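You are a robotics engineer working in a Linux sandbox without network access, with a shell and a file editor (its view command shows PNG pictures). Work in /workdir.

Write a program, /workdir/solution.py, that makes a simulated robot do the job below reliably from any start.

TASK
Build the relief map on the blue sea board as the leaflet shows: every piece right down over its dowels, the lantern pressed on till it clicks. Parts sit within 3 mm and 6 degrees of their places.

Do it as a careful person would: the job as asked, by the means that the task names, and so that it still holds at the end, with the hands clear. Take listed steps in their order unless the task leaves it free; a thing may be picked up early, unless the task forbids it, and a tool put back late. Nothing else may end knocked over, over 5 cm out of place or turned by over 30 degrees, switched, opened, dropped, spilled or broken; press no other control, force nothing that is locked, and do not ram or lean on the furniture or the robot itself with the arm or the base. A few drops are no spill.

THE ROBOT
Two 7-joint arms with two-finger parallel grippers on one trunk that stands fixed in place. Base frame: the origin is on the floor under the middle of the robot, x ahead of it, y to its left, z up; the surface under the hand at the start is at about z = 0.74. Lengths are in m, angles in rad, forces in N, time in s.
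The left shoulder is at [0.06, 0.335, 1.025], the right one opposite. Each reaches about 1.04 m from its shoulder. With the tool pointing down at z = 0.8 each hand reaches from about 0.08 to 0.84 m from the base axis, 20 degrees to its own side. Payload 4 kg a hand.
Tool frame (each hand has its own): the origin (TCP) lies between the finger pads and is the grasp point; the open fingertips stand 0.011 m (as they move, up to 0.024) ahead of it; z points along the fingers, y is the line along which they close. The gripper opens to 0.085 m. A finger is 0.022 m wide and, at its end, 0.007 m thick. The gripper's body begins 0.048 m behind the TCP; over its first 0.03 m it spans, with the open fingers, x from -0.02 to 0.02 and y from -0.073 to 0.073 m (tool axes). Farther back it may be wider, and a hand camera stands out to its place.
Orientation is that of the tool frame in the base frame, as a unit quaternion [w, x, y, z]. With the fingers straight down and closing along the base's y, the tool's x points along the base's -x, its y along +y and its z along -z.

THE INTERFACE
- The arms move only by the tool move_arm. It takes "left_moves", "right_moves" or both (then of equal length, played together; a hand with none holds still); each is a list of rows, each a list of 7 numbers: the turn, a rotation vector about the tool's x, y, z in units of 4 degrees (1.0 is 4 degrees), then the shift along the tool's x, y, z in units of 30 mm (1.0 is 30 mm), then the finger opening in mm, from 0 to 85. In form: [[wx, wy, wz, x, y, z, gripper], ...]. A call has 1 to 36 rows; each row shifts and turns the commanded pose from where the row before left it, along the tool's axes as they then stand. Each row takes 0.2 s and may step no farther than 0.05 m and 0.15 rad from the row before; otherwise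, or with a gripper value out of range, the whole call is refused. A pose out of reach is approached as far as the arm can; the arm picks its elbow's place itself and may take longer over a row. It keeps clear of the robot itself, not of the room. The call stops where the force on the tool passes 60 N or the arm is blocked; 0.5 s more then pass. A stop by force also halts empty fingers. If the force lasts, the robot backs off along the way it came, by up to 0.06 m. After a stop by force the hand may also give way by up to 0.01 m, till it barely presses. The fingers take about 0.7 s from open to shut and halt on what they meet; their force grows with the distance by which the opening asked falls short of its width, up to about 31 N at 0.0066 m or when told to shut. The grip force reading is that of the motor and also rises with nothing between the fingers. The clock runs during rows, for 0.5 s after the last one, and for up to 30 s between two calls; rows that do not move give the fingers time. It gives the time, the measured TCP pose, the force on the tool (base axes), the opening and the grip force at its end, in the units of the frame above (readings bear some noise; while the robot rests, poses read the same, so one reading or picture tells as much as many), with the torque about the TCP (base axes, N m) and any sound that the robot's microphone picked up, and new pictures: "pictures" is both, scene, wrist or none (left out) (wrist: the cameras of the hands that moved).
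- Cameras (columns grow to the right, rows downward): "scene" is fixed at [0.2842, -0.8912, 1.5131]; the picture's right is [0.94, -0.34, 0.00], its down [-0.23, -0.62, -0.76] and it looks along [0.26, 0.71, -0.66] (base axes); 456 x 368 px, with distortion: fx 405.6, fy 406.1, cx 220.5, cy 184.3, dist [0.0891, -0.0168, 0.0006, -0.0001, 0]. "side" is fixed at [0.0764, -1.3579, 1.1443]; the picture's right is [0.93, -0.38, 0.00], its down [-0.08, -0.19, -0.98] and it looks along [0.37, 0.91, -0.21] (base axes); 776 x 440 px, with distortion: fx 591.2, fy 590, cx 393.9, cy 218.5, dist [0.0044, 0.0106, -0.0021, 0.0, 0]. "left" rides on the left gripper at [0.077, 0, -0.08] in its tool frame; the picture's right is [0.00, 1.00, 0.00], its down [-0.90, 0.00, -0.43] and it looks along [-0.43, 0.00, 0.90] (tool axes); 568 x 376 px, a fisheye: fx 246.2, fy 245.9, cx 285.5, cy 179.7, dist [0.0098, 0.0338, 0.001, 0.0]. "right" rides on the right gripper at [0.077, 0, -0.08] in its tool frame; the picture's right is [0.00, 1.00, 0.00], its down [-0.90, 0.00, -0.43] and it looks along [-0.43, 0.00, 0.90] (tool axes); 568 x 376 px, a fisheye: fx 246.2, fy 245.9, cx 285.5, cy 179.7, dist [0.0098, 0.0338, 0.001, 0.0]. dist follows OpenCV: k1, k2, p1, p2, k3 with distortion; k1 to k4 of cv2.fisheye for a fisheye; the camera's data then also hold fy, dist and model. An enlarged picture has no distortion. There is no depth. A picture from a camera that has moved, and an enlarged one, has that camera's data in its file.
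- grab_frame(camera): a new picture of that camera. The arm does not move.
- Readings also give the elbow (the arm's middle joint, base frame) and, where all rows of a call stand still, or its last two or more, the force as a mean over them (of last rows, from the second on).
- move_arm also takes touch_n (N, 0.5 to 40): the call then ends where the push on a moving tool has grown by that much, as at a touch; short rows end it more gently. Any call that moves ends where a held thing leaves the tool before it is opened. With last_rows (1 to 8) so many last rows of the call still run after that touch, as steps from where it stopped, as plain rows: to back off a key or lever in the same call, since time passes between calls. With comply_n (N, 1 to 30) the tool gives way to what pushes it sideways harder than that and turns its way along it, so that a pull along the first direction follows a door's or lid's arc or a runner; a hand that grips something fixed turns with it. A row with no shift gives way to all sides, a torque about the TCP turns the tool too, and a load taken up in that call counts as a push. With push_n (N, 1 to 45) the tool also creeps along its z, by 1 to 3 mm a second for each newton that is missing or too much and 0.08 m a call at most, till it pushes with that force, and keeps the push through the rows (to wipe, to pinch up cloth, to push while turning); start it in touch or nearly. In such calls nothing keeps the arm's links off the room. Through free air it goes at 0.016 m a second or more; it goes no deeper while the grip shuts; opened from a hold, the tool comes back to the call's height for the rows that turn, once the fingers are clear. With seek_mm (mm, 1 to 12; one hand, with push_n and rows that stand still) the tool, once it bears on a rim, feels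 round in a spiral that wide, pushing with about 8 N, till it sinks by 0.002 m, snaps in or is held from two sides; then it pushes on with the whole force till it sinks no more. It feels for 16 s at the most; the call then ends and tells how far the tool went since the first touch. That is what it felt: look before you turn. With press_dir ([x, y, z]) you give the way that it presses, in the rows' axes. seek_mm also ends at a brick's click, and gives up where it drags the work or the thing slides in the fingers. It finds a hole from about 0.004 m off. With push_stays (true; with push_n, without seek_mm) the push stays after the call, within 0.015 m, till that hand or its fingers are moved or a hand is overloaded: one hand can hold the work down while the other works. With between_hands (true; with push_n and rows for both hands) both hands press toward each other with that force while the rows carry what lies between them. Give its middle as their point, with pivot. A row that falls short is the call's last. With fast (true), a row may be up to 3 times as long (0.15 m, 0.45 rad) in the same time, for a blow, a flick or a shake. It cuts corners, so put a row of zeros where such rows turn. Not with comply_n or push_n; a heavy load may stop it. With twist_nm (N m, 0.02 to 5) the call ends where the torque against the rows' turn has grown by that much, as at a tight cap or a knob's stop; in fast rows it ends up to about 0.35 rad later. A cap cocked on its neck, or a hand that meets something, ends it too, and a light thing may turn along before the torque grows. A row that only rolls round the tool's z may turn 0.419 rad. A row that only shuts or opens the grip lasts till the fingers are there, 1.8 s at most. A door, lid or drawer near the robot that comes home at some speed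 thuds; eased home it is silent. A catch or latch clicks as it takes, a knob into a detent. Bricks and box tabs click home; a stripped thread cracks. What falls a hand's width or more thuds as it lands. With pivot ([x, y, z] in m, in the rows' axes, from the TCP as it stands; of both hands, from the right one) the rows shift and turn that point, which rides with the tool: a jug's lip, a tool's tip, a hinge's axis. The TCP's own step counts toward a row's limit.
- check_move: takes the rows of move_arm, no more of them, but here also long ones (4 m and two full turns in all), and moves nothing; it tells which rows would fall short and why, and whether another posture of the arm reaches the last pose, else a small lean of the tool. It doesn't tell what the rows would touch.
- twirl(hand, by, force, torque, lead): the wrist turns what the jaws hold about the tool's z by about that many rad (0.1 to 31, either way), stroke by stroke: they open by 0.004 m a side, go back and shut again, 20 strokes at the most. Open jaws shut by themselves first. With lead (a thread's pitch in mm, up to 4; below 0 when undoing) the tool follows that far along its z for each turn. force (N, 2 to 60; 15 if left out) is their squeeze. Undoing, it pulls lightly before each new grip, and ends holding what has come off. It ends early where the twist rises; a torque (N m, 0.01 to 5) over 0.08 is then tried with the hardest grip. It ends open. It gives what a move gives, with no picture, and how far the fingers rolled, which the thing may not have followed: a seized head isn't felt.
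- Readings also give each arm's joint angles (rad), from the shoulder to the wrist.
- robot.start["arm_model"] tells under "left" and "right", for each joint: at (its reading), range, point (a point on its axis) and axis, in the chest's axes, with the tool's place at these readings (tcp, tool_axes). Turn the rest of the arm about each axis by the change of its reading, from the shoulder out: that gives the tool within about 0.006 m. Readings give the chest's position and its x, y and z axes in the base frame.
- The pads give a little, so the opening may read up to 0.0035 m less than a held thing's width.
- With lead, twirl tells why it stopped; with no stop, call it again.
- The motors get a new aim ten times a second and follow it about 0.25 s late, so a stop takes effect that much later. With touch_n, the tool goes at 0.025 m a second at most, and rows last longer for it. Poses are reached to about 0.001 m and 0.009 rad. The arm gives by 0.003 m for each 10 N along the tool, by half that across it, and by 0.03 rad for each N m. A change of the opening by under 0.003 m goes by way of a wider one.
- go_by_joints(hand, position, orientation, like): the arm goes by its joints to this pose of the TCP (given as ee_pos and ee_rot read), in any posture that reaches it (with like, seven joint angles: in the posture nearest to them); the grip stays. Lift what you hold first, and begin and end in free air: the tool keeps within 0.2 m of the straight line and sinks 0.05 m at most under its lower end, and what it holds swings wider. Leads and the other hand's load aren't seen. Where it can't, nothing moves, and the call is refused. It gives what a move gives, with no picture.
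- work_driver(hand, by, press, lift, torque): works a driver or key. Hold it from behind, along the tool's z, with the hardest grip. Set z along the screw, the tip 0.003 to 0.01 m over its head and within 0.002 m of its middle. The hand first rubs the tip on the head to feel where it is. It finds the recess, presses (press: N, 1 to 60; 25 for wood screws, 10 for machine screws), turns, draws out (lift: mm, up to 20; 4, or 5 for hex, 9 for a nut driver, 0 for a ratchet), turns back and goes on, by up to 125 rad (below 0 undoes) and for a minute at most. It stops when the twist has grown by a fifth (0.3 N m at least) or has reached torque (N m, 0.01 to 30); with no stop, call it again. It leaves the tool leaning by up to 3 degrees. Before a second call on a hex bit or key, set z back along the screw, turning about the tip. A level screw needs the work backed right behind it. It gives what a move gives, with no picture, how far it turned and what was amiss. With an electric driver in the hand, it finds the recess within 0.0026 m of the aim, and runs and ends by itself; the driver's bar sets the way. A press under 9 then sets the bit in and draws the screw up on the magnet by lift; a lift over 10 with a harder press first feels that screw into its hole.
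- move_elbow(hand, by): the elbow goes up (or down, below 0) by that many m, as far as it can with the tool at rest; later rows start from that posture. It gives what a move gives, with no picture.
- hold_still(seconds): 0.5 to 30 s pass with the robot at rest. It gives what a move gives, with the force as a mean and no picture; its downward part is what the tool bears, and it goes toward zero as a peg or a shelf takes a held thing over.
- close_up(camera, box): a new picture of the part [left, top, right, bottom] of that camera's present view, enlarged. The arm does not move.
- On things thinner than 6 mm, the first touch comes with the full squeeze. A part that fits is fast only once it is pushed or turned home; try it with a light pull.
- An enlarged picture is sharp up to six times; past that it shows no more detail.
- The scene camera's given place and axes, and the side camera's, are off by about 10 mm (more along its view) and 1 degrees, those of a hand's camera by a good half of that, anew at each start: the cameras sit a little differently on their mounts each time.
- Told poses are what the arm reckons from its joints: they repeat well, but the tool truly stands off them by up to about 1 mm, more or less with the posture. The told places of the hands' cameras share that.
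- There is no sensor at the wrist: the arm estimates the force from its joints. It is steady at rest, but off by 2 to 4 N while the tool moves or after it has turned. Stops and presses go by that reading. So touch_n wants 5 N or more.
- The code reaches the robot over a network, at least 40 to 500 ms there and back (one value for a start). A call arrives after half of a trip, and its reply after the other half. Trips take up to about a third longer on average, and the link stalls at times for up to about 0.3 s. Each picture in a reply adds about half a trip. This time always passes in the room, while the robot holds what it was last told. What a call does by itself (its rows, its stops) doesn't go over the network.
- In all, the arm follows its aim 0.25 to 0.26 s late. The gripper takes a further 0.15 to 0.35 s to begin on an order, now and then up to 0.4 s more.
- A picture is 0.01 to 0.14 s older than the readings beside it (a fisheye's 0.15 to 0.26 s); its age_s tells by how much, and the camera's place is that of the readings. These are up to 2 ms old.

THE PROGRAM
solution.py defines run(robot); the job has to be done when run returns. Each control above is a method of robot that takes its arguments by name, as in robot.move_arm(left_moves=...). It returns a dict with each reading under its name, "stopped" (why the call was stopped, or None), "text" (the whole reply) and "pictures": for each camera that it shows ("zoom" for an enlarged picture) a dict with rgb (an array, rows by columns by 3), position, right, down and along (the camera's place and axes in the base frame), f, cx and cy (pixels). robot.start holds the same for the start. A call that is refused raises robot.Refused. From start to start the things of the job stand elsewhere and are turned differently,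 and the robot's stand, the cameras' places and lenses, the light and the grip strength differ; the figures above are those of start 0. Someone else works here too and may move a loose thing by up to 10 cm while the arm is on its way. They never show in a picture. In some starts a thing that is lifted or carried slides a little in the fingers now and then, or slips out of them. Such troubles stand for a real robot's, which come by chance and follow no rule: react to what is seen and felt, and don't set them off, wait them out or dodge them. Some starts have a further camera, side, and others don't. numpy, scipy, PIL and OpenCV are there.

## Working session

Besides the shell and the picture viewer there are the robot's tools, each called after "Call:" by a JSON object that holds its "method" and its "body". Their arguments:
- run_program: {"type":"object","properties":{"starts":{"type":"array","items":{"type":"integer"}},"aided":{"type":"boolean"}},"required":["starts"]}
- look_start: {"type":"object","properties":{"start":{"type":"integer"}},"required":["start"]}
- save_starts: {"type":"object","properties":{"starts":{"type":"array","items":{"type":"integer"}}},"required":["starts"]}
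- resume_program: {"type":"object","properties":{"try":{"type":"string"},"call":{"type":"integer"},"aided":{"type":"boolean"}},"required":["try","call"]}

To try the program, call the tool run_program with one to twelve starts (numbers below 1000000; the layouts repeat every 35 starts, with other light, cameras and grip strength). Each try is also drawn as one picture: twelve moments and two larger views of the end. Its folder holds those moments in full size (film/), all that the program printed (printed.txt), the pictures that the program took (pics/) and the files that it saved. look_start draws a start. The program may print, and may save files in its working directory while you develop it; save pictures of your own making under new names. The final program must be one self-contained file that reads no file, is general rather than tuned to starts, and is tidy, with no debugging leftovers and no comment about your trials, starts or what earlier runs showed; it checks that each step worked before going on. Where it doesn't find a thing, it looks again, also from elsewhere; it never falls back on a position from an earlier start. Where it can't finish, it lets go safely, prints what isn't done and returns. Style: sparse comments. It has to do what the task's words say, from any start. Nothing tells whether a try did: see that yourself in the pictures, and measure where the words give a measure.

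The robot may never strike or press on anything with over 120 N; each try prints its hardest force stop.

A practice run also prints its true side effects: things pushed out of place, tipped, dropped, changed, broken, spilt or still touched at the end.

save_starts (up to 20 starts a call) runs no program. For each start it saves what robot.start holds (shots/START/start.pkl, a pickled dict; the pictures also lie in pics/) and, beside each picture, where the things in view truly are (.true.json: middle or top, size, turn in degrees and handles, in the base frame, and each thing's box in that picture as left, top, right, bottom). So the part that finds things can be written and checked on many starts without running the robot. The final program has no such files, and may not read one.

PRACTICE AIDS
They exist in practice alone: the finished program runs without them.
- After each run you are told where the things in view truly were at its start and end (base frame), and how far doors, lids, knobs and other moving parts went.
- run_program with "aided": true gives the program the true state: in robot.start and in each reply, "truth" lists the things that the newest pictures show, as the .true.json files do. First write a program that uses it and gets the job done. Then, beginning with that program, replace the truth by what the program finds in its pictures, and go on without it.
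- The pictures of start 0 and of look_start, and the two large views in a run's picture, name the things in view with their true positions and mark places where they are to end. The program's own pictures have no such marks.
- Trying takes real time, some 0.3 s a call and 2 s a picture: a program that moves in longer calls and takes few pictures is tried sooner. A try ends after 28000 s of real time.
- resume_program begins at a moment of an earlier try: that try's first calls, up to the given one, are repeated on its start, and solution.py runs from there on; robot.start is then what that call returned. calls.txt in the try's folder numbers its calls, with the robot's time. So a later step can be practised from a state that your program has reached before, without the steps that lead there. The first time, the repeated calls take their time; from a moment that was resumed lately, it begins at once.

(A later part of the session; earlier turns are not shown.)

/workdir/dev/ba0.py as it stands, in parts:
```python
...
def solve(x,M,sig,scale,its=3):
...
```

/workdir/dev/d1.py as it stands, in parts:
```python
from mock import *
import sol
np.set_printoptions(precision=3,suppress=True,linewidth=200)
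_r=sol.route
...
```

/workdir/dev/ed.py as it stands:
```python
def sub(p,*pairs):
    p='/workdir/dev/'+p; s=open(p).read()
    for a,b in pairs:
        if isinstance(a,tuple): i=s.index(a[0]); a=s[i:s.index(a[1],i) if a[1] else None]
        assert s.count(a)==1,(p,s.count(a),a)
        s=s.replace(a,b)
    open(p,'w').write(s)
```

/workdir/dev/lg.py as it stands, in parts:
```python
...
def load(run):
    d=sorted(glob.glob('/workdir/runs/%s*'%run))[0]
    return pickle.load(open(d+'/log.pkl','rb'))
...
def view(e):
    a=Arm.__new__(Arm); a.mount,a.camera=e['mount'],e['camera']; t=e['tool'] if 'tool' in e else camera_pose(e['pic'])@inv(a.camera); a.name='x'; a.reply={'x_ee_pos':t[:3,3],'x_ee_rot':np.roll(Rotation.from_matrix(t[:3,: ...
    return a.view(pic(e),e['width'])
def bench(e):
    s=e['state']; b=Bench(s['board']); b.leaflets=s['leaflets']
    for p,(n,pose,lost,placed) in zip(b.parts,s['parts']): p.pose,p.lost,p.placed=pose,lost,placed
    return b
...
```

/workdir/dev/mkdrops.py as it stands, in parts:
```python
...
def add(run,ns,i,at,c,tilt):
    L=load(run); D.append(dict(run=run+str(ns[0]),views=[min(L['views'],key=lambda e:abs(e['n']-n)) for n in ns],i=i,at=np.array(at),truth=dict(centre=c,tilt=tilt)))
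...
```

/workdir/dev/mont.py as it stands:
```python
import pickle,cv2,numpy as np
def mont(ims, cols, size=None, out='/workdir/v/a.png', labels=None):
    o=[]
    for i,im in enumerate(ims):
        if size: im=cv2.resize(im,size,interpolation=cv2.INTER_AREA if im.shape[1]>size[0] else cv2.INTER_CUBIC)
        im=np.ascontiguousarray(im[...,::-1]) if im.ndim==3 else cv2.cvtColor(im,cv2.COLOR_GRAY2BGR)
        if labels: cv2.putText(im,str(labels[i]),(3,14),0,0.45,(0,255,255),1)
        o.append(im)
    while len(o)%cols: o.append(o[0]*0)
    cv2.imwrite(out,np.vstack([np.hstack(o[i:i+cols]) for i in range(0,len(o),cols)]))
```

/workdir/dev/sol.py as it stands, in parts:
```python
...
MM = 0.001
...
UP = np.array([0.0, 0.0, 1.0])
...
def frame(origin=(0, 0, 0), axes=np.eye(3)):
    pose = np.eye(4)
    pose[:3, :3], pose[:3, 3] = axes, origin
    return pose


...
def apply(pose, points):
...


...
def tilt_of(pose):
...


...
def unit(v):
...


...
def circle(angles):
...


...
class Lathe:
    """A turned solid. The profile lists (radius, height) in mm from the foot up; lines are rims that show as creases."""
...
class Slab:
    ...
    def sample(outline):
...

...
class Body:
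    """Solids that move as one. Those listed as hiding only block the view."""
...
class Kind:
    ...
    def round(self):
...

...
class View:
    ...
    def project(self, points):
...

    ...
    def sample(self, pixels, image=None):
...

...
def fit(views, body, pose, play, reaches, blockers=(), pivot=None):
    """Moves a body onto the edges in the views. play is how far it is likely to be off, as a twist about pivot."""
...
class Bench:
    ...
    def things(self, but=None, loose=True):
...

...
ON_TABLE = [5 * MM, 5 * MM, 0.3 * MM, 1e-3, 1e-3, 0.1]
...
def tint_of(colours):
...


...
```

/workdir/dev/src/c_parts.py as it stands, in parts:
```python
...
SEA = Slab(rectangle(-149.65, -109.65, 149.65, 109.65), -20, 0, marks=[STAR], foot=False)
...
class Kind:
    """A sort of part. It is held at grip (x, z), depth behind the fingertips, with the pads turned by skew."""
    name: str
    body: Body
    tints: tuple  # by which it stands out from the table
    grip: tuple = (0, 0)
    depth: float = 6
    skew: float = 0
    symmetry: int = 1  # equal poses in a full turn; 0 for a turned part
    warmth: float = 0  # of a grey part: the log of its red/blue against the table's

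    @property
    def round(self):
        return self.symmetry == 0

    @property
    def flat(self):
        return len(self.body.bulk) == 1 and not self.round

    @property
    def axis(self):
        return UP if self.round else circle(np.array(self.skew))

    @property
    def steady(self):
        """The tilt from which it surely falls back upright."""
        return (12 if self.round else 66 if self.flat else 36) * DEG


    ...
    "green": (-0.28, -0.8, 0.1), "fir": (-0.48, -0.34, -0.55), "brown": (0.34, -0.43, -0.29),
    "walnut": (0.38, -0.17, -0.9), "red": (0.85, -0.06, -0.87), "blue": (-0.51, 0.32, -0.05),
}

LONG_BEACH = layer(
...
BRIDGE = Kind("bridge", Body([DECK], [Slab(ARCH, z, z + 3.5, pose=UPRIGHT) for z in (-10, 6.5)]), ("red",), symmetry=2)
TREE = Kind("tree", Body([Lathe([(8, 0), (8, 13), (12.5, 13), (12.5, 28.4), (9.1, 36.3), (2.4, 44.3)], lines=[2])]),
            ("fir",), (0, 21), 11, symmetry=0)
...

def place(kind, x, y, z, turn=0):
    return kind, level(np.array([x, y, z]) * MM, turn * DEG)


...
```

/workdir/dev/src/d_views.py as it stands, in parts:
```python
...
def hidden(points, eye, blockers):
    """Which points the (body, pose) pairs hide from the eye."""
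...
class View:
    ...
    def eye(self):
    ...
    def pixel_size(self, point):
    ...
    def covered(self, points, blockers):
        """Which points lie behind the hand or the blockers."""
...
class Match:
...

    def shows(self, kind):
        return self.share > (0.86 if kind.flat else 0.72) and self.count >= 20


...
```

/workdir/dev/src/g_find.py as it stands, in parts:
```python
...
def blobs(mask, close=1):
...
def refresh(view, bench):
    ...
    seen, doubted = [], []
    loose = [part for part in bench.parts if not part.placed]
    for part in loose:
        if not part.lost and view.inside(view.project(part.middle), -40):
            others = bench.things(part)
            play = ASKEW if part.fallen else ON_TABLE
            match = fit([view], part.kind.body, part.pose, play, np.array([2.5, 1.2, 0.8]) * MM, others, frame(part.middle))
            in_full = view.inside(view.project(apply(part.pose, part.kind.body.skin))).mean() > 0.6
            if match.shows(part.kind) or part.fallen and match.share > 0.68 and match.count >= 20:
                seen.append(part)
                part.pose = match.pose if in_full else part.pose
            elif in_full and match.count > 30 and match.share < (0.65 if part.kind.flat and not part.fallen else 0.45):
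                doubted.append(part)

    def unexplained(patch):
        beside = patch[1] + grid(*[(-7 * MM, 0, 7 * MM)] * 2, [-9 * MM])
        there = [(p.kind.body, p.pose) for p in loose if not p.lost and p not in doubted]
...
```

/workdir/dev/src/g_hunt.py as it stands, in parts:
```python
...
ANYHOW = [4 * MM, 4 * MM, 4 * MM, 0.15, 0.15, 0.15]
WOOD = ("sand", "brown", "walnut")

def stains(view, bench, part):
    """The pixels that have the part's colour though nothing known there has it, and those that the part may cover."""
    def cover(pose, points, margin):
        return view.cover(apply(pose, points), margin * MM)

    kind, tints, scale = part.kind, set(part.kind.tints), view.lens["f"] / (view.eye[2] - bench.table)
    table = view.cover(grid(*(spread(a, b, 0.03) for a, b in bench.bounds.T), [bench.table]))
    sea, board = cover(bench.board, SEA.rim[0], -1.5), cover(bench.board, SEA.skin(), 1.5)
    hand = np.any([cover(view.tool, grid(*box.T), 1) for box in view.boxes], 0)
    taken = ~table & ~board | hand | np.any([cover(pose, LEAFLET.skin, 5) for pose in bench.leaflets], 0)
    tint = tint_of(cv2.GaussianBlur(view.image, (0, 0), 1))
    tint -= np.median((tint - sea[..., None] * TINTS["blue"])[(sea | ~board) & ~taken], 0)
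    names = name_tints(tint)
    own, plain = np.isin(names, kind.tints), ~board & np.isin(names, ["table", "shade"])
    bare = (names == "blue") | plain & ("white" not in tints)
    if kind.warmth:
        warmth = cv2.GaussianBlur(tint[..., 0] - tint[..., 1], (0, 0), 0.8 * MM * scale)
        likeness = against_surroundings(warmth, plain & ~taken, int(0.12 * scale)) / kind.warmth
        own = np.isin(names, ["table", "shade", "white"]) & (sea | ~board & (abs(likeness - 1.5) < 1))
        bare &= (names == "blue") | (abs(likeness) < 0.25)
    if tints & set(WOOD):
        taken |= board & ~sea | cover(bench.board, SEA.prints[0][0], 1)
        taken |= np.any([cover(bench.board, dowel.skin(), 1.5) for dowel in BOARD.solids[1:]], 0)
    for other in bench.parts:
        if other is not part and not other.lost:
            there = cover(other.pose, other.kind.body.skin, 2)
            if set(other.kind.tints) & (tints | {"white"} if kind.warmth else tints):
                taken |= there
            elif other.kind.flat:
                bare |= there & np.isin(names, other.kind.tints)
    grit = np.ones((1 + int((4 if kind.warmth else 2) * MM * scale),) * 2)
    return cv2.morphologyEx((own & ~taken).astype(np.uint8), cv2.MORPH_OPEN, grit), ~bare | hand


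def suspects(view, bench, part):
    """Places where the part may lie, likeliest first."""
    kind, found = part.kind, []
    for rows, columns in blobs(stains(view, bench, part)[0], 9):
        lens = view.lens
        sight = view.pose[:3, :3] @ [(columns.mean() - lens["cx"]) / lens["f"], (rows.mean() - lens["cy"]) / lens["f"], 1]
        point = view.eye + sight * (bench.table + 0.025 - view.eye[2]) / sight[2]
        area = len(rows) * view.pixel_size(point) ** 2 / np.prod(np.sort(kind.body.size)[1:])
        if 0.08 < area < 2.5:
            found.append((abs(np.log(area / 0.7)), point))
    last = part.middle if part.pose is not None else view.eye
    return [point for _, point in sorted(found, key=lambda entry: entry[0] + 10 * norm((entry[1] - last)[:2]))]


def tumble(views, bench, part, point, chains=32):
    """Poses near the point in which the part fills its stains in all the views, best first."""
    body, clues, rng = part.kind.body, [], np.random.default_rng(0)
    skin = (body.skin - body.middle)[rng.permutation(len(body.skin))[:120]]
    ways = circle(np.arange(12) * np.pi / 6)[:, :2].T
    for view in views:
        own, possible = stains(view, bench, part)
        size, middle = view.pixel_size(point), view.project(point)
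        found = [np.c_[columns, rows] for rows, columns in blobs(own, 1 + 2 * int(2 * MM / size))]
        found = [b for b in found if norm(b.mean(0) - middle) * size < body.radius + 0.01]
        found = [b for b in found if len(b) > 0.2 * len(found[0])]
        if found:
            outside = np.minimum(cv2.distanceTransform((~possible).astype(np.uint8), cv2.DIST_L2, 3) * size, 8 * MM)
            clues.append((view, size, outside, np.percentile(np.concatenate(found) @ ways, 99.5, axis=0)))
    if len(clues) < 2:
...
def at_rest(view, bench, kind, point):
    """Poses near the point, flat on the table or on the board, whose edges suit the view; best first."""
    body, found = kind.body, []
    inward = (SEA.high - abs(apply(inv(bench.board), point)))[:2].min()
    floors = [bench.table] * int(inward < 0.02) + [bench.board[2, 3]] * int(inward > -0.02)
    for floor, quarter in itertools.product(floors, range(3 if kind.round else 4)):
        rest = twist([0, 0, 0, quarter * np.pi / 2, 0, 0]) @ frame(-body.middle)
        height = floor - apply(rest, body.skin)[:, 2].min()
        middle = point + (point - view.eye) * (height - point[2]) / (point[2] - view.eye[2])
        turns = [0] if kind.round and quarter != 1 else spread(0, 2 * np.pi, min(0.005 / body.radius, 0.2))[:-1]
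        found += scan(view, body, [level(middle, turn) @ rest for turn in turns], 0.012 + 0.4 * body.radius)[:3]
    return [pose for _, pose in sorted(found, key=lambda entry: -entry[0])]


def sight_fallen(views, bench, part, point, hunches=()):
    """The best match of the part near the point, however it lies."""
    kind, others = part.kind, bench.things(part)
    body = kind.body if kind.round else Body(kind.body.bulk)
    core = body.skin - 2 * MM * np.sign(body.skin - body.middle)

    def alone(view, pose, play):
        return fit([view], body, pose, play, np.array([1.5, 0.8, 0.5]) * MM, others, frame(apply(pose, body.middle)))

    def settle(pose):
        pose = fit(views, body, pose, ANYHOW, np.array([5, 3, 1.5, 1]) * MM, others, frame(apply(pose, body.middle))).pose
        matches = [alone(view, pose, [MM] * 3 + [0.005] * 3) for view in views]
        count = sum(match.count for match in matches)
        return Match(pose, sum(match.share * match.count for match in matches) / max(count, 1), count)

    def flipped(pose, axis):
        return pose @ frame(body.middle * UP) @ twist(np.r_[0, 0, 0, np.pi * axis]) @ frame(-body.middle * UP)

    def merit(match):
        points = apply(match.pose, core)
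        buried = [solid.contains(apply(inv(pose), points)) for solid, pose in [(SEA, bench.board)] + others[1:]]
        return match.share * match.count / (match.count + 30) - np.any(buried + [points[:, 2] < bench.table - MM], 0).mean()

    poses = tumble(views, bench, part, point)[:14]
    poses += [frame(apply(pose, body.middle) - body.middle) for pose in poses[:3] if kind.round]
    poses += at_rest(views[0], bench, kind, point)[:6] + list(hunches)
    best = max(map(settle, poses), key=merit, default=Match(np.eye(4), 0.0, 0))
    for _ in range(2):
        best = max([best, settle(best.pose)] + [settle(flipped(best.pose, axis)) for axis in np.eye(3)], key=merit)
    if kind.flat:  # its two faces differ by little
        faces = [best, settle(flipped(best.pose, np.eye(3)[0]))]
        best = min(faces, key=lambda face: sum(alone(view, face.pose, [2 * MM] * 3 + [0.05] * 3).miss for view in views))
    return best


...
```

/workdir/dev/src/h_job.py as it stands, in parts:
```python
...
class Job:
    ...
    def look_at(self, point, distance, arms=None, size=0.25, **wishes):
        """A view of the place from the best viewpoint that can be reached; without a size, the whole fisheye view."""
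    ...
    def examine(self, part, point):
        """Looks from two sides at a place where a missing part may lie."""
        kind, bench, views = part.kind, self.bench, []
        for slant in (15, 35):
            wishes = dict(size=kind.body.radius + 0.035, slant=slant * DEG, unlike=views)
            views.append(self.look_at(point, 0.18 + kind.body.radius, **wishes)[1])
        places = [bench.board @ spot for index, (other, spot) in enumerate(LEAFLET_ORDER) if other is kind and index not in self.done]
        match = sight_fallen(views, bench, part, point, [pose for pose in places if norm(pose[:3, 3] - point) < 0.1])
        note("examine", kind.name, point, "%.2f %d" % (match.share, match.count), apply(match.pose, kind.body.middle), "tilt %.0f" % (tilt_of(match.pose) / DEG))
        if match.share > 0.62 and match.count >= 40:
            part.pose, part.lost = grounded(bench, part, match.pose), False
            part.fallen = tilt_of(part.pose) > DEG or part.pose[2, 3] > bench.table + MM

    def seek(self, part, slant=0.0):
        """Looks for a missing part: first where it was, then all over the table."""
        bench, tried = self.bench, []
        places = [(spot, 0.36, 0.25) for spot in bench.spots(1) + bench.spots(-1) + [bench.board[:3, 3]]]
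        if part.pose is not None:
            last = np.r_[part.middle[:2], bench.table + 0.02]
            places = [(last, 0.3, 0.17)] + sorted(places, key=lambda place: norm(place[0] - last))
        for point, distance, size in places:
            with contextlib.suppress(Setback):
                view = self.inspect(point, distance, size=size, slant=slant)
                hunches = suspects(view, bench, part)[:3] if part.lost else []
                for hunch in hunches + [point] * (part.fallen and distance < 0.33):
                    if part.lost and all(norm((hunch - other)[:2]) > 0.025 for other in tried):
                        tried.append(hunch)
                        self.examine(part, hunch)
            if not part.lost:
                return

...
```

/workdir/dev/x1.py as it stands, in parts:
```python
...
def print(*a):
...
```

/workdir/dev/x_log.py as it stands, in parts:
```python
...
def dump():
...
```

```bash
cd /workdir/dev; cat m2.py lg.py mkdrops.py h1.py; grep -n "examine\|DROP\|trouble" ../runs/016_start22/notes.txt | tail -30
```

```text
from lg import *
ims=[];labs=[]
for a in sys.argv[1:]:
    run,ns=a.split(':'); L=load(run)
    for n in map(int,ns.split(',')):
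        e=min(L['views'],key=lambda e:abs(e['n']-n)); ims.append(pic(e)['rgb']); labs.append('%s %d'%(run[-3:],e['n']))
mont(ims,min(4,len(ims)),(380,380) if len(ims)>3 else (500,500),labels=labs)
from sol import *
from mont import mont
import pickle, glob, sys, time
np.set_printoptions(precision=2,suppress=True,linewidth=200)
K={k.name:k for k,_ in LEAFLET_ORDER}
def load(run):
    d=sorted(glob.glob('/workdir/runs/%s*'%run))[0]
    return pickle.load(open(d+'/log.pkl','rb'))
def pic(e):
    p=dict(e['pic']); p['rgb']=cv2.imdecode(p['rgb'],1); return p
def view(e):
    a=Arm.__new__(Arm); a.mount,a.camera=e['mount'],e['camera']; t=e['tool'] if 'tool' in e else camera_pose(e['pic'])@inv(a.camera); a.name='x'; a.reply={'x_ee_pos':t[:3,3],'x_ee_rot':np.roll(Rotation.from_matrix(t[:3,:3]).as_quat(),1)}
    return a.view(pic(e),e['width'])
def bench(e):
    s=e['state']; b=Bench(s['board']); b.leaflets=s['leaflets']
    for p,(n,pose,lost,placed) in zip(b.parts,s['parts']): p.pose,p.lost,p.placed=pose,lost,placed
    return b
def draw(v,body,pose,im=None,col=(255,0,255),bl=()):
    im=v.lens['rgb'].copy() if im is None else im
    for p in v.project(v.trace(body,pose,bl)[0]): cv2.circle(im,tuple(int(a) for a in p*16),14,col,-1,cv2.LINE_AA,4)
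    return im
def show(P):
    x = untwist(P); return '(%.1f %.1f %.1f | %.1f %.1f %.1f)' % (*x[:3] / MM, *x[3:] / DEG)
if __name__=='__main__':
    L=load(sys.argv[1]); ns=[int(a) for a in sys.argv[2:]]
    es=[e for e in L['views'] if e['n'] in ns] if ns else L['views'][-12:]
    mont([pic(e)['rgb'] for e in es],min(4,len(es)),(380,380) if len(es)>3 else (500,500),labels=[e['n'] for e in es])
from lg import *
D=pickle.load(open('drops.pkl','rb')); print(D[0].keys(), D[0]['truth'], len(D)); D=D[:55]
def add(run,ns,i,at,c,tilt):
    L=load(run); D.append(dict(run=run+str(ns[0]),views=[min(L['views'],key=lambda e:abs(e['n']-n)) for n in ns],i=i,at=np.array(at),truth=dict(centre=c,tilt=tilt)))
add('015_start3',(95,97,99),3,(.39,0),(.3878,-.0035,.746),0)
add('015_start3',(113,115,118),3,(.38,0),(.373,.046,.746),0)
add('015_start3',(149,151,154),3,(.39,-.02),(.389,-.0206,.746),0)
add('015_start3',(166,168,170),3,(.39,-.02),(.392,-.027,.746),180)
add('015_start3',(132,134,136),3,(.39,-.01),(.43,.02,.757),90)
add('015_start5',(80,94,96),3,(.62,-.31),(.67,-.30,.753),23)
add('015_start5',(669,671,673),8,(.58,.15),(.525,.14,.752),90)
add('015_start5',(695,697,699),8,(.58,.15),(.525,.14,.752),90)
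add('015_start1',(247,250,252),8,(.53,.19),(.56,.2,.78),69)
add('015_start2',(161,163,165),6,(.69,.02),(.682,.025,.766),0)
add('015_start3',(226,228,230),4,(.64,.07),(.678,.064,.774),21)
pickle.dump(D,open('drops.pkl','wb'))
from lg import *
from multiprocessing import Pool
cv2.setNumThreads(1)
D=pickle.load(open('drops.pkl','rb'))
def one(i):
    r=D[i]; V=[view(e) for e in r['views']]; b=bench(r['views'][0]); part=b.parts[r['i']]; t=time.time()
    for q in D[:i]:
        if q['run']==r['run'] and RES.get(id(q)) is not None: b.parts[q['i']].pose=RES[id(q)]; b.parts[q['i']].lost=False
    part.pose=level([*r['at'][:2],b.table]); T=np.array(r['truth']['centre'])
    part.lost=part.fallen=True; S=suspects(V[0],b,part); k=[j for j,s in enumerate(S) if norm((s-T)[:2])<.015+.4*part.kind.body.radius]
    point=S[k[0]] if k else np.r_[T[:2],b.table+.025]
    m=sight_fallen(V[1:1+NV],b,part,point,[b.board@LEAFLET_ORDER[r['i']][1]])
    if m and m.share>.6: RES[id(r)]=m.pose
    err=m and norm(apply(m.pose,part.kind.body.middle)-T)/MM
    s='%d %s sus %s/%d '%(i,part.kind.name,k[:1],len(S))+('none' if not m else 'share %.2f n %d err %.1f tilt %.0f/%s'%(m.share,m.count,err,tilt_of(m.pose)/DEG,r['truth']['tilt']))+' %.0fs'%(time.time()-t)
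    bad=not m or err>3.5 or abs(tilt_of(m.pose)/DEG-r['truth']['tilt'])>5 or k[:1]!=[0]
    im=None
    if m:
        v=V[2]; c=v.project(T); rr=int((part.kind.body.radius+.012)/v.pixel_size(T)); own,pos=stains(v,b,part); im=v.lens['rgb'].copy()
        im2=im.copy(); im2[own>0]=(255,0,255); im2[~pos]//=3
        im=np.vstack([cv2.resize(cv2.getRectSubPix(x,(2*rr,2*rr),tuple(map(float,c))),(170,170),interpolation=cv2.INTER_AREA) for x in (draw(v,part.kind.body,m.pose,bl=b.things(part)),im2)])
    return s,bad,m and (m.share,m.count,im,m.pose)
def group(ids): return [one(i) for i in ids]
RES={}; NV=int(sys.argv[1]) if len(sys.argv)>1 else 3
if __name__=='__main__':
    G=[[i for i,r in enumerate(D) if r['run']==run] for run in dict.fromkeys(r['run'] for r in D)]
    R=sum(Pool(2).map(group,G,1),[])
    for s,bad,_ in R:
        if bad: print(s)
    sel=[(i,x) for i,(s,b,x) in enumerate(R) if x and (b or x[0]<.85)][:18]
    mont([x[2] for i,x in sel],9,labels=['%d %.2f'%(i,x[0]) for i,x in sel])
    pickle.dump([x and not b and x[3] for s,b,x in R],open('poses.pkl','wb')) if 0 else pickle.dump([None if b else x[3] for s,b,x in R],open('poses.pkl','wb'))
    print('good',sum(not b for _,b,_ in R),'of',len(R),' shares',sorted(round(float(x[0]),2) for _,b,x in R if not b))
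220:[382] SETBACK DROP lantern [0.67 0.01 0.9 ] 1042.0 False
221:[383] trouble the lantern slipped out
222:[389] examine lantern [0.68 0.02 0.76] 0.48 46 [0.64 0.05 0.85] tilt 25
223:[404] trouble the lantern is not to be seen
224:[411] examine lantern [0.68 0.02 0.76] 0.68 133 [0.63 0.07 0.85] tilt 11
226:[414] trouble the lantern is not where it was
228:[422] examine lantern [0.63 0.07 0.76] 0.89 103 [0.65 0.06 0.86] tilt 179
230:[425] trouble the lantern is not where it was
231:[431] examine lantern [0.65 0.06 0.76] 0.35 139 [0.64 0.06 0.84] tilt 33
232:[447] trouble the lantern is not to be seen
233:[453] examine lantern [0.65 0.06 0.76] 0.29 112 [0.64 0.06 0.85] tilt 11
234:[469] trouble the lantern is not to be seen
236:[477] examine lantern [0.65 0.06 0.76] 0.37 142 [0.64 0.06 0.84] tilt 33
237:[493] trouble the lantern is not to be seen
238:[499] examine lantern [0.65 0.06 0.76] 0.43 95 [0.65 0.05 0.85] tilt 7
239:[515] trouble the lantern is not to be seen
240:[521] examine lantern [0.65 0.06 0.76] 0.38 117 [0.64 0.06 0.84] tilt 161
241:[537] trouble the lantern is not to be seen
243:[545] examine lantern [0.65 0.06 0.76] 0.38 104 [0.64 0.06 0.85] tilt 6
244:[561] trouble the lantern is not to be seen
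245:[567] examine lantern [0.65 0.06 0.76] 0.49 100 [0.65 0.05 0.85] tilt 7
246:[583] trouble the lantern is not to be seen
247:[589] examine lantern [0.65 0.06 0.76] 0.44 105 [0.64 0.06 0.84] tilt 140
248:[605] trouble the lantern is not to be seen
250:[613] examine lantern [0.65 0.06 0.76] 0.37 112 [0.64 0.06 0.84] tilt 164
251:[629] trouble the lantern is not to be seen
252:[635] examine lantern [0.65 0.06 0.76] 0.33 135 [0.64 0.05 0.84] tilt 35
253:[651] trouble the lantern is not to be seen
254:[657] examine lantern [0.65 0.06 0.76] 0.36 144 [0.64 0.06 0.84] tilt 36
255:[673] trouble the lantern is not to be seen
```

```bash
cd /workdir/dev; export OMP_NUM_THREADS=1 OPENBLAS_NUM_THREADS=1; python m2.py 016_start22:385,387,389,391,393,395,397,399,401,403,420,422
```

```text
(no output)
```

View /workdir/v/a.png

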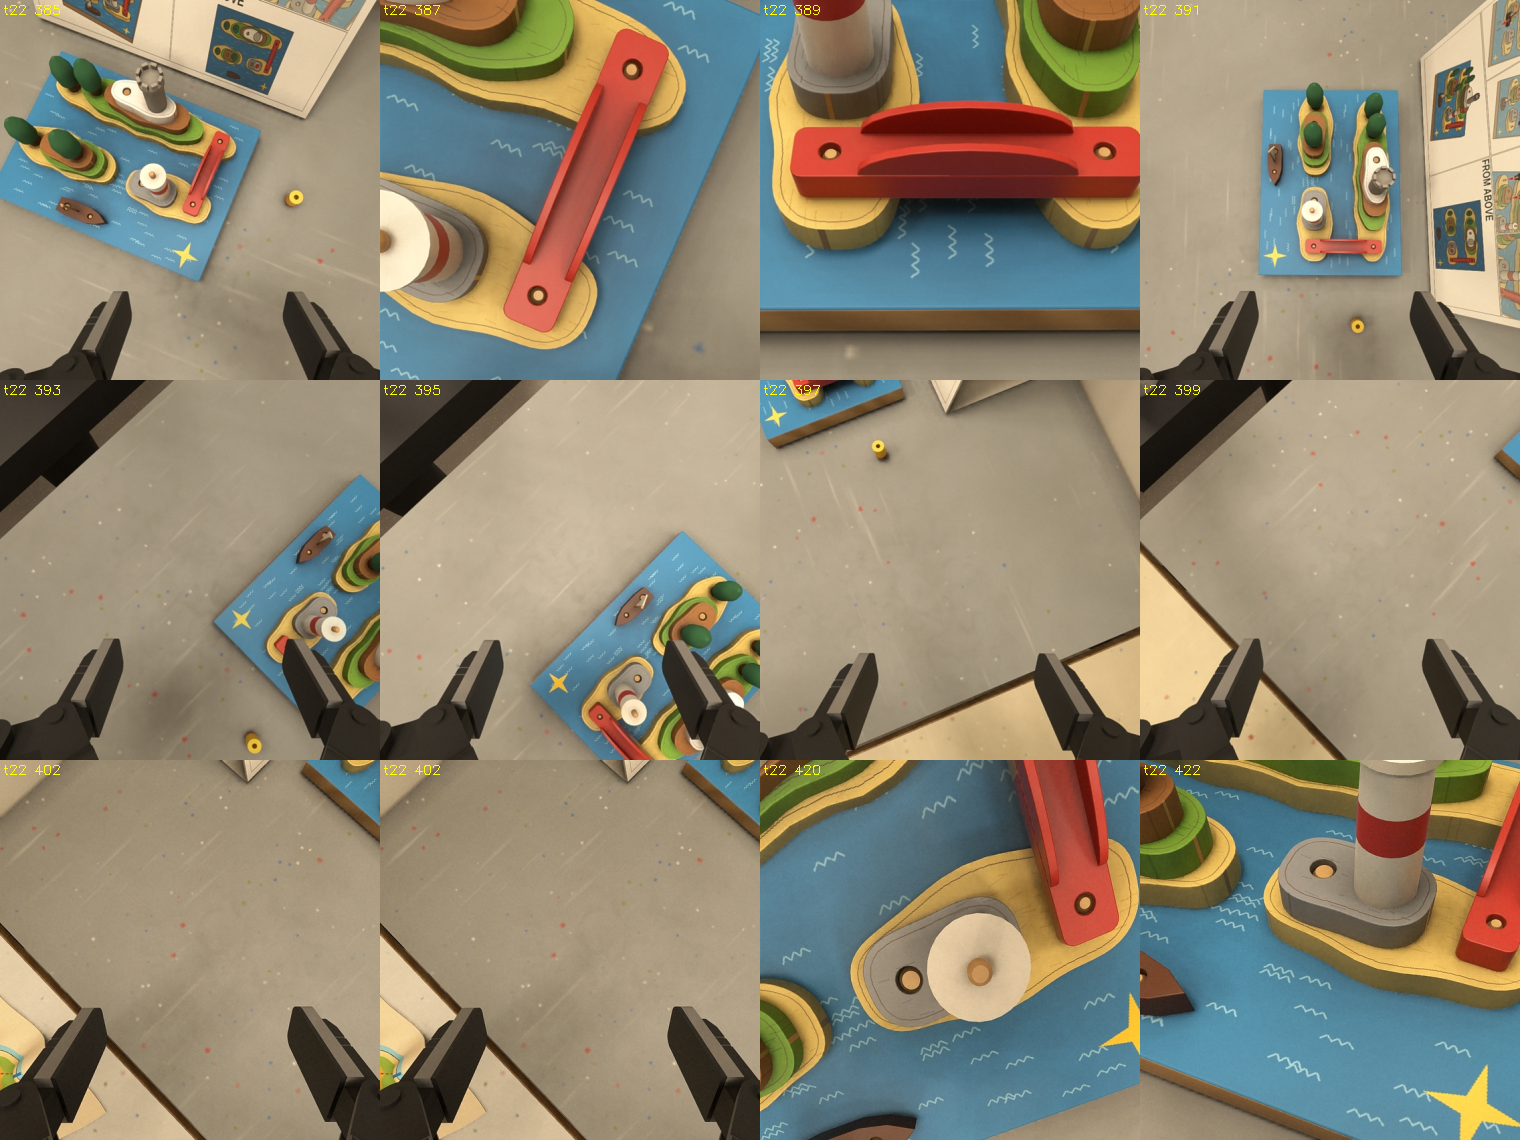

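```bash
cd /workdir/dev; export OMP_NUM_THREADS=1 OPENBLAS_NUM_THREADS=1; grep -n "examine\|DROP\|trouble" ../runs/016_start17/notes.txt | sed -n 1,30p;  python m2.py 016_start17:229,231,233,341 016_start11:260,262,270,283 016_start21:283,289,291,187
```

```text
36:[74] SETBACK DROP rock [ 0.59 -0.03  0.86] 193.6 False
37:[75] trouble the rock slipped out
38:[81] examine rock [ 0.64 -0.07  0.76] 0.99 259 [ 0.63 -0.07  0.77] tilt 20
45:[96] examine rock [0.4  0.   0.76] 0.96 236 [ 0.39 -0.    0.74] tilt 2
66:[124] SETBACK DROP long grass [0.67 0.17 0.88] 329.4 False
67:[125] trouble the long grass slipped out
68:[131] examine long grass [0.68 0.2  0.76] 0.94 472 [0.68 0.2  0.76] tilt 18
75:[146] examine long grass [0.5  0.35 0.76] 0.96 457 [0.5  0.35 0.75] tilt 0
133:[227] SETBACK DROP lighthouse [ 0.59 -0.04  0.89] 597.3 False
134:[228] trouble the lighthouse slipped out
135:[234] examine lighthouse [ 0.61 -0.12  0.76] 0.42 184 [ 0.6  -0.05  0.81] tilt 167
136:[238] examine lighthouse [ 0.6  -0.07  0.76] 0.35 268 [ 0.59 -0.05  0.81] tilt 169
137:[242] examine lighthouse [ 0.59 -0.04  0.76] 0.30 252 [ 0.59 -0.04  0.79] tilt 95
138:[249] examine lighthouse [0.6  0.15 0.76] 0.37 213 [0.59 0.14 0.79] tilt 6
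139:[263] trouble the lighthouse is not to be seen
140:[269] examine lighthouse [ 0.59 -0.14  0.76] 0.28 233 [ 0.61 -0.11  0.79] tilt 176
141:[273] examine lighthouse [ 0.59 -0.04  0.76] 0.40 282 [ 0.59 -0.05  0.81] tilt 173
142:[289] trouble the lighthouse is not to be seen
144:[297] examine lighthouse [ 0.59 -0.07  0.76] 0.48 260 [ 0.59 -0.05  0.79] tilt 90
145:[301] examine lighthouse [ 0.59 -0.11  0.76] 0.42 255 [ 0.59 -0.05  0.82] tilt 149
146:[307] examine lighthouse [ 0.53 -0.09  0.76] 0.35 152 [ 0.59 -0.04  0.81] tilt 13
147:[321] trouble the lighthouse is not to be seen
148:[327] examine lighthouse [ 0.6  -0.12  0.76] 0.43 244 [ 0.59 -0.05  0.81] tilt 178
149:[331] examine lighthouse [ 0.59 -0.04  0.76] 0.34 287 [ 0.59 -0.04  0.81] tilt 166
150:[341] examine lighthouse [ 0.62 -0.07  0.76] 0.89 284 [ 0.59 -0.09  0.79] tilt 92
157:[357] examine lighthouse [ 0.5  -0.32  0.76] 0.93 241 [ 0.5  -0.33  0.77] tilt 0
178:[385] SETBACK DROP tree [0.57 0.03 0.88] 988.3 False
179:[386] trouble the tree slipped out
180:[392] examine tree [0.55 0.01 0.76] 0.96 113 [0.55 0.01 0.78] tilt 0
196:[413] SETBACK DROP tree [ 0.65 -0.03  0.92] 1053.1 False
```

View /workdir/v/a.png

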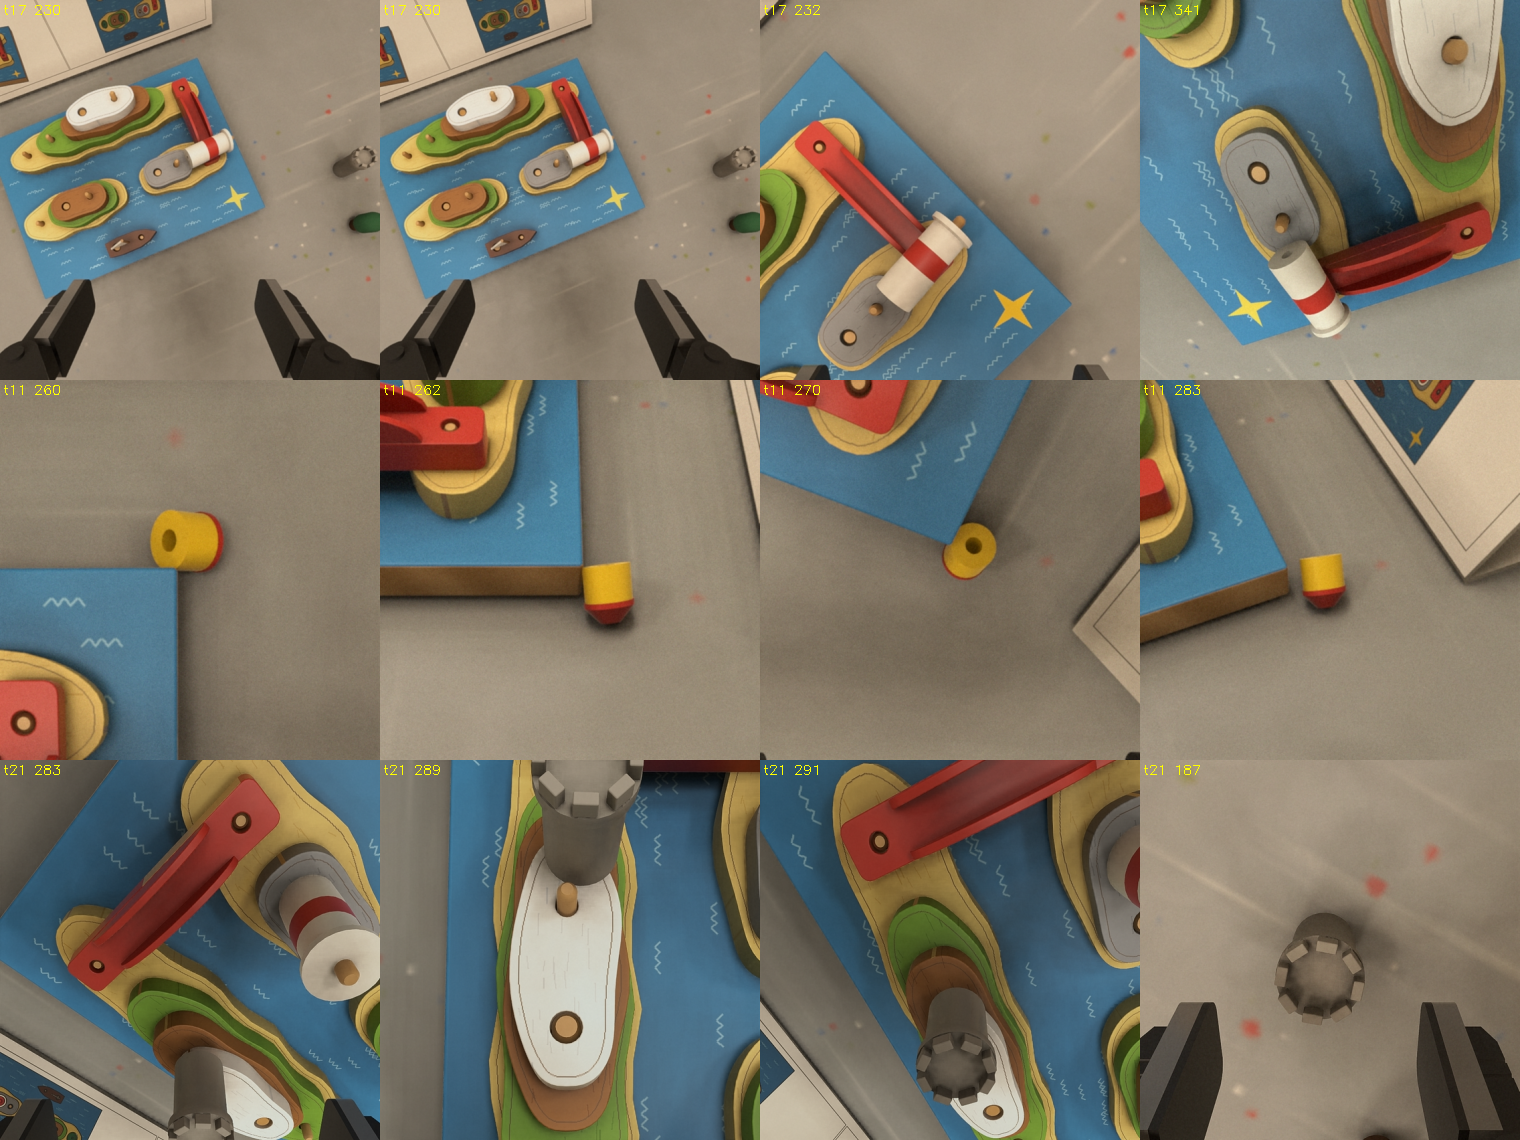

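```bash
cd /workdir/dev; export OMP_NUM_THREADS=1 OPENBLAS_NUM_THREADS=1; cat > q1.py <<'E'
from lg import *
import re
# tower shares at hover, lantern tints
T=[];A=[];S=[]
for d in sorted(glob.glob('/workdir/runs/01[1-6]_*')):
    try: L=pickle.load(open(d+'/log.pkl','rb'))
    except Exception: continue
    for e in L['views']:
        if not e['state'] or e['load']: continue
        if 'tool' not in e: continue
        for i in (12,17,1):
            n,pose,lost,placed=e['state']['parts'][i]
            if lost or placed or tilt_of(pose)>.02: continue
            if norm(e['tool'][:2,3]-pose[:2,3])>.03 or e['tool'][2,3]>.88: continue
            v=view(e); b=bench(e); p=b.parts[i]
            m=fit([v],p.kind.body,pose,ON_TABLE,np.array([2.5,1.2,.8])*MM,b.things(p),frame(p.middle))
            if i==12: T.append((round(m.share,2),m.count,d[-11:],e['n']))
            else:
                tint=tint_of(cv2.GaussianBlur(v.image,(0,0),1)); tint-=np.median(tint.reshape(-1,3),0)
                toward=unit((v.eye-pose[:3,3])*[1,1,0])
                if i==17: q=pose[:3,3]+9*MM*toward+3*MM*UP; A.append(v.sample(v.project(q[None])[None],tint)[0,0])
                else: q=apply(pose,np.array([15,10,12])*MM); S.append(v.sample(v.project(q[None])[None],tint)[0,0])
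print(sorted(T)[:14],len(T)); print(np.percentile(A,[5,25,50,75,95],axis=0)); print(np.percentile(S,[5,50,95],axis=0))
for run,n,px in (('016_start11',260,[(168,150),(198,160)]),('016_start11',262,[(228,200)]),('016_start11',270,[(225,155),(200,180)]),('016_start22',385,[(291,194)]),('016_start22',391,[(213,324)])):
    e=[e for e in load(run)['views'] if e['n']==n][0]; v=view(e); tint=tint_of(cv2.GaussianBlur(v.image,(0,0),1)); tint-=np.median(tint.reshape(-1,3),0)
    print([tint[int(y*v.size[1]/380),int(x*v.size[0]/380)] for x,y in px])
E
python q1.py
```

```text
[(np.float64(0.16), 58, '/013_start8', 177), (np.float64(0.65), 52, '016_start21', 187), (np.float64(0.66), 50, '016_start22', 283), (np.float64(0.74), 50, '014_start14', 265), (np.float64(0.75), 52, '/013_start9', 197), (np.float64(0.77), 44, '016_start19', 266), (np.float64(0.77), 52, '016_start21', 196), (np.float64(0.77), 52, '016_start22', 291), (np.float64(0.78), 46, '/012_start2', 221), (np.float64(0.78), 50, '013_start13', 191), (np.float64(0.79), 38, '/015_start1', 419), (np.float64(0.8), 44, '/016_start7', 202), (np.float64(0.8), 50, '016_start17', 369), (np.float64(0.8), 54, '/013_start5', 184)] 27
[[ 0.03 -1.11 -0.67]
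 [ 0.05 -0.64 -0.55]
 [ 0.15 -0.39 -0.49]
 [ 0.18 -0.1  -0.41]
 [ 0.22 -0.04 -0.29]]
[[ 0.09 -0.81  0.06]
 [ 0.12 -0.49  0.19]
 [ 0.6  -0.45  0.3 ]]
[array([ 0.26, -2.03, -0.25], dtype=float32), array([ 0.17, -1.46,  0.25], dtype=float32)]
[array([ 0.16, -1.37,  0.24], dtype=float32)]
[array([ 0.2 , -1.17,  0.08], dtype=float32), array([ 0.18, -1.31,  0.2 ], dtype=float32)]
[array([ 0.05, -0.55,  0.26], dtype=float32)]
[array([ 0.16, -0.79,  0.12], dtype=float32)]
```

```bash
cd /workdir/dev; export OMP_NUM_THREADS=1 OPENBLAS_NUM_THREADS=1; cp -r src /tmp/src_016; cat > /tmp/e1.py <<'E'
from ed import sub
sub('src/c_parts.py',
('''    "walnut": (0.38, -0.17, -0.9), "red": (0.85, -0.06, -0.87), "blue": (-0.51, 0.32, -0.05),
}
''','''    "walnut": (0.38, -0.17, -0.9), "red": (0.85, -0.06, -0.87), "amber": (0.18, -1.4, 0.15), "blue": (-0.51, 0.32, -0.05),
}
GREYS = ("table", "shade", "white")
'''),
(('TREE = Kind("tree"','def place(kind'),'''

def turned(profile, lines, bore=7, hiding=()):
    return Body([Lathe(profile, lines=[0, *lines]), Lathe([(bore / 2, 0), (bore / 2, 0.5)], lines=[0], skip=[1])], hiding)


TREE = Kind("tree", turned([(8, 0), (8, 13), (12.5, 13), (12.5, 28.4), (9.1, 36.3), (2.4, 44.3)], [2]),
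            ("fir",), (0, 21), 11, symmetry=0)
LIGHTHOUSE = Kind("lighthouse", turned([(11.6, 0), (11.3, 20.6), (11.15, 33), (10.95, 47), (13, 47), (13, 50),
                                        (3, 50), (3, 55.5), (2, 56.5)], [1, 2, 5]),
                  ("white", "red"), (0, 48), 16, symmetry=0)
TOWER = Kind("tower", turned([(11.5, 0), (11.5, 31), (13.5, 33.5), (13.5, 37)], [], hiding=[Lathe([(13.2, 37), (13.2, 42)])]),
             ("shade",), (0, 35), 16, symmetry=0, warmth=0.075)
LANTERN = Kind("lantern", turned([(9, 0), (9, 13), (9.5, 13), (9.5, 15), (4, 21)], [2, 3, 4], bore=6),
               ("red", "amber"), (0, 10), 7, symmetry=0)


'''),
('''    @property
    def axis(self):''','''    @property
    def looks(self):
        """The tints that it may show in light and shade."""
        return self.tints + GREYS * (self.tints[0] in GREYS) + ("amber",) * (self.tints[0] == "sand")

    @property
    def axis(self):'''))
sub('src/g_find.py',
('''if match.shows(part.kind) or part.fallen and match.share > 0.68 and match.count >= 20:''',
 '''if match.shows(part.kind, known=part.fallen or part.kind is TOWER):'''))
sub('src/d_views.py',
('''    def shows(self, kind):
        return self.share > (0.86 if kind.flat else 0.72) and self.count >= 20''',
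'''    def shows(self, kind, known=False):
        return self.share > (0.63 if known else 0.86 if kind.flat else 0.72) and self.count >= 20'''))
sub('src/g_hunt.py',
('WOOD = ("sand", "brown", "walnut")','WOOD = ("sand", "brown", "walnut", "amber")'),
('''    """The pixels that have the part's colour though nothing known there has it, and those that the part may cover."""''',
 '''    """Pixel masks: where the part's colour shows though nothing known has it, where the part may be, and its colour at all."""'''),
('''own = np.isin(names, ["table", "shade", "white"]) & (sea''','''own = np.isin(names, GREYS) & (sea'''),
(('''            if set(other.kind.tints) & (tints''','''    grit ='''),'''            own &= ~(there & np.isin(names, other.kind.looks))
            if other.kind.flat and not set(other.kind.looks) & tints:
                bare |= there & np.isin(names, other.kind.tints)
'''),
('''cv2.MORPH_OPEN, grit), ~bare | hand''','''cv2.MORPH_OPEN, grit), ~bare | hand, np.isin(names, kind.looks)'''),
(('def suspects(','def tumble('),'''def suspects(view, bench, part, near):
    """Places where the part may lie, likeliest first."""
    lens, found = view.lens, []
    for rows, columns in blobs(stains(view, bench, part)[0], 9):
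        sight = view.pose[:3, :3] @ [(columns.mean() - lens["cx"]) / lens["f"], (rows.mean() - lens["cy"]) / lens["f"], 1]
        line = view.eye + sight * (bench.table + np.arange(12, 90, 6)[:, None] * MM - view.eye[2]) / sight[2]
        point = line[2 + hidden(line[:-2], view.eye, bench.things(part, loose=False)).argmin()]
        area = len(rows) * view.pixel_size(point) ** 2 / np.prod(np.sort(part.kind.body.size)[1:])
        if 0.08 < area < 2.5:
            found.append((abs(np.log(area / 0.7)) + 10 * norm((point - near)[:2]), point))
    return [point for _, point in sorted(found, key=lambda entry: entry[0])]


def centred(views, bench, part, point):
    """The point, moved to where the sight lines through the stains near it meet."""
    normal, pull = 0.03 * np.eye(3), 0.03 * point
    for view in views:
        for hunch in [p for p in suspects(view, bench, part, point) if norm((p - point)[:2]) < 0.045][:1]:
            across = np.eye(3) - np.outer(*[unit(hunch - view.eye)] * 2)
            normal, pull = normal + across, pull + across @ hunch
    return np.linalg.solve(normal, pull)


'''),
('own, possible = stains(view, bench, part)','own, possible, _ = stains(view, bench, part)'),
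(('''    """Poses near the point, flat on the table''','''    for floor, quarter in'''),'''    """Poses near the point, flat on the table, the board or a layer, whose edges suit the view; best first."""
    body, found = kind.body, []
    inward = (SEA.high - abs(apply(inv(bench.board), point)))[:2].min()
    floors = [bench.table] * int(inward < 0.02) + [bench.board[2, 3]] * int(inward > -0.02)
    tops = [apply(p.pose, p.kind.body.skin) for p in bench.parts if p.placed and p.kind.flat]
    floors += sorted({round(top[:, 2].max(), 3) for top in tops if norm((top - point)[:, :2], axis=1).min() < 0.015})[-2:]
'''),
('''    core = body.skin - 2 * MM * np.sign(body.skin - body.middle)

''','''    core = body.skin - 2 * MM * np.sign(body.skin - body.middle)
    coloured = [stains(view, bench, part)[2].astype(np.float32) for view in views]

    def tinted(pose):
        points = apply(pose, core[::1 + len(core) // 100])
        seen = [view.sample(view.project(points)[None], mask)[0, ~view.covered(points, others)] for view, mask in zip(views, coloured)]
        return np.concatenate(seen + [[0]]).mean()

'''),
('''        return Match(pose, sum(match.share * match.count for match in matches) / max(count, 1), count)''',
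'''        return Match(pose, sum(match.share * match.count for match in matches) / max(count, 1) * min(tinted(pose) / 0.5, 1), count)'''),
('''    if kind.flat:  # its two faces''','''    global TINTED; TINTED = tinted(best.pose)
    if kind.flat:  # its two faces'''))
sub('src/h_job.py',
('''            views.append(self.look_at(point, 0.18 + kind.body.radius, **wishes)[1])
''','''            views.append(self.look_at(point, 0.18 + kind.body.radius, **wishes)[1])
            point = centred(views, bench, part, point)
'''),
('size=kind.body.radius + 0.035, slant','size=kind.body.radius + 0.04, slant'),
('''hunches = suspects(view, bench, part)[:3] if part.lost else []''','''hunches = suspects(view, bench, part, point if part.pose is None else part.middle)[:3] if part.lost else []'''))
E
PYTHONPATH=. python /tmp/e1.py; python build.py
cat >> mkdrops.py <<'E'
add('016_start11',(258,260,262),17,(.72,-.12),(.74,-.13,.751),160)
add('016_start17',(230,232,234),11,(.59,-.04),(.592,-.092,.795),92)
add('016_start17',(230,236,238),11,(.59,-.04),(.592,-.092,.795),92)
add('016_start17',(230,267,269),11,(.59,-.04),(.592,-.092,.795),92)
add('016_start21',(285,289,291),12,(.67,.04),(.675,.026,.829),0)
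pickle.dump(D,open('drops.pkl','wb'))
E
python mkdrops.py >/dev/null
python - <<'E'
s=open('h1.py').read()
s=s.replace("suspects(V[0],b,part);","suspects(V[0],b,part,part.middle);").replace("    m=sight_fallen(","    point=centred(V[1:1+NV],b,part,point)\n    m=sight_fallen(").replace("own,pos=stains","own,pos,_=stains")
s=s.replace("+' %.0fs'%(time.time()-t)","+' %.0fs tinted %.2f pt %.0f'%(time.time()-t,sol.TINTED,norm(point-T)/MM)").replace("from multiprocessing","import sol\nfrom multiprocessing").replace("if bad: print(s)","if bad or float(s.split()[-3])<.6: print(s)")
open('h1.py','w').write(s)
E
python h1.py 2
```

```text
2090 lines
6 tree sus []/1 share 0.00 n 0 err 428.9 tilt 0/0 1s tinted 0.00 pt 2
22 tower sus []/1 share 0.91 n 87 err 1.9 tilt 4/0 2s tinted 0.99 pt 68
25 lighthouse sus []/1 share 0.95 n 214 err 0.9 tilt 0/0 4s tinted 0.77 pt 13
59 rock sus [0]/1 share 0.85 n 264 err 6.9 tilt 90/90 3s tinted 0.99 pt 17
60 rock sus [0]/1 share 0.91 n 263 err 5.7 tilt 24/23 3s tinted 0.99 pt 6
61 boat sus [0]/1 share 0.41 n 393 err 9.8 tilt 90/90 4s tinted 0.25 pt 20
62 boat sus [0]/1 share 0.48 n 395 err 10.2 tilt 90/90 5s tinted 0.27 pt 18
63 boat sus [0]/1 share 0.49 n 390 err 5.7 tilt 69/69 5s tinted 0.28 pt 21
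64 short hill sus [0]/1 share 0.00 n 247 err 72.8 tilt 162/0 3s tinted 0.00 pt 12
66 lantern sus [0]/1 share 0.87 n 165 err 6.2 tilt 133/160 3s tinted 0.98 pt 5
67 lighthouse sus [0]/2 share 0.88 n 262 err 6.6 tilt 93/92 4s tinted 0.84 pt 15
68 lighthouse sus [0]/2 share 0.82 n 283 err 6.4 tilt 92/92 5s tinted 0.92 pt 6
69 lighthouse sus [0]/2 share 0.87 n 273 err 7.2 tilt 92/92 5s tinted 0.86 pt 15
70 tower sus []/0 share 0.83 n 124 err 1.1 tilt 2/0 4s tinted 0.99 pt 25
good 57 of 71  shares [0.67, 0.73, 0.76, 0.76, 0.77, 0.79, 0.81, 0.81, 0.82, 0.82, 0.83, 0.83, 0.84, 0.85, 0.86, 0.88, 0.9, 0.9, 0.91, 0.94, 0.94, 0.94, 0.94, 0.95, 0.95, 0.96, 0.96, 0.96, 0.97, 0.97, 0.98, 0.98, 0.98, 0.98, 0.98, 0.98, 0.98, 0.98, 0.98, 0.99, 0.99, 0.99, 0.99, 0.99, 0.99, 0.99, 1.0, 1.0, 1.0, 1.0, 1.0, 1.0, 1.0, 1.0, 1.0, 1.0, 1.0]
```

```bash
cd /workdir/dev; export OMP_NUM_THREADS=1 OPENBLAS_NUM_THREADS=1; cat > q2.py <<'E'
from lg import *
D=pickle.load(open('drops.pkl','rb')); ims=[];labs=[]
for i in map(int,sys.argv[1:]):
    r=D[i]; b=bench(r['views'][0]); part=b.parts[r['i']]; part.lost=part.fallen=True; T=np.array(r['truth']['centre'])
    for e in r['views'][:3]:
        v=view(e); own,pos,col=stains(v,b,part); im=v.lens['rgb'].copy(); im[own>0]=(255,0,255); im[~pos]//=2
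        for s in suspects(v,b,part,T): cv2.circle(im,tuple(int(a) for a in v.project(s)),9,(255,255,0),2)
        cv2.drawMarker(im,tuple(int(a) for a in v.project(T)),(0,255,255)); ims.append(im); labs.append('%d %s'%(i,part.kind.name))
mont(ims,6,(255,255),labels=labs)
E
python q2.py 22 25 64 70 66 61
```

```text
(no output)
```

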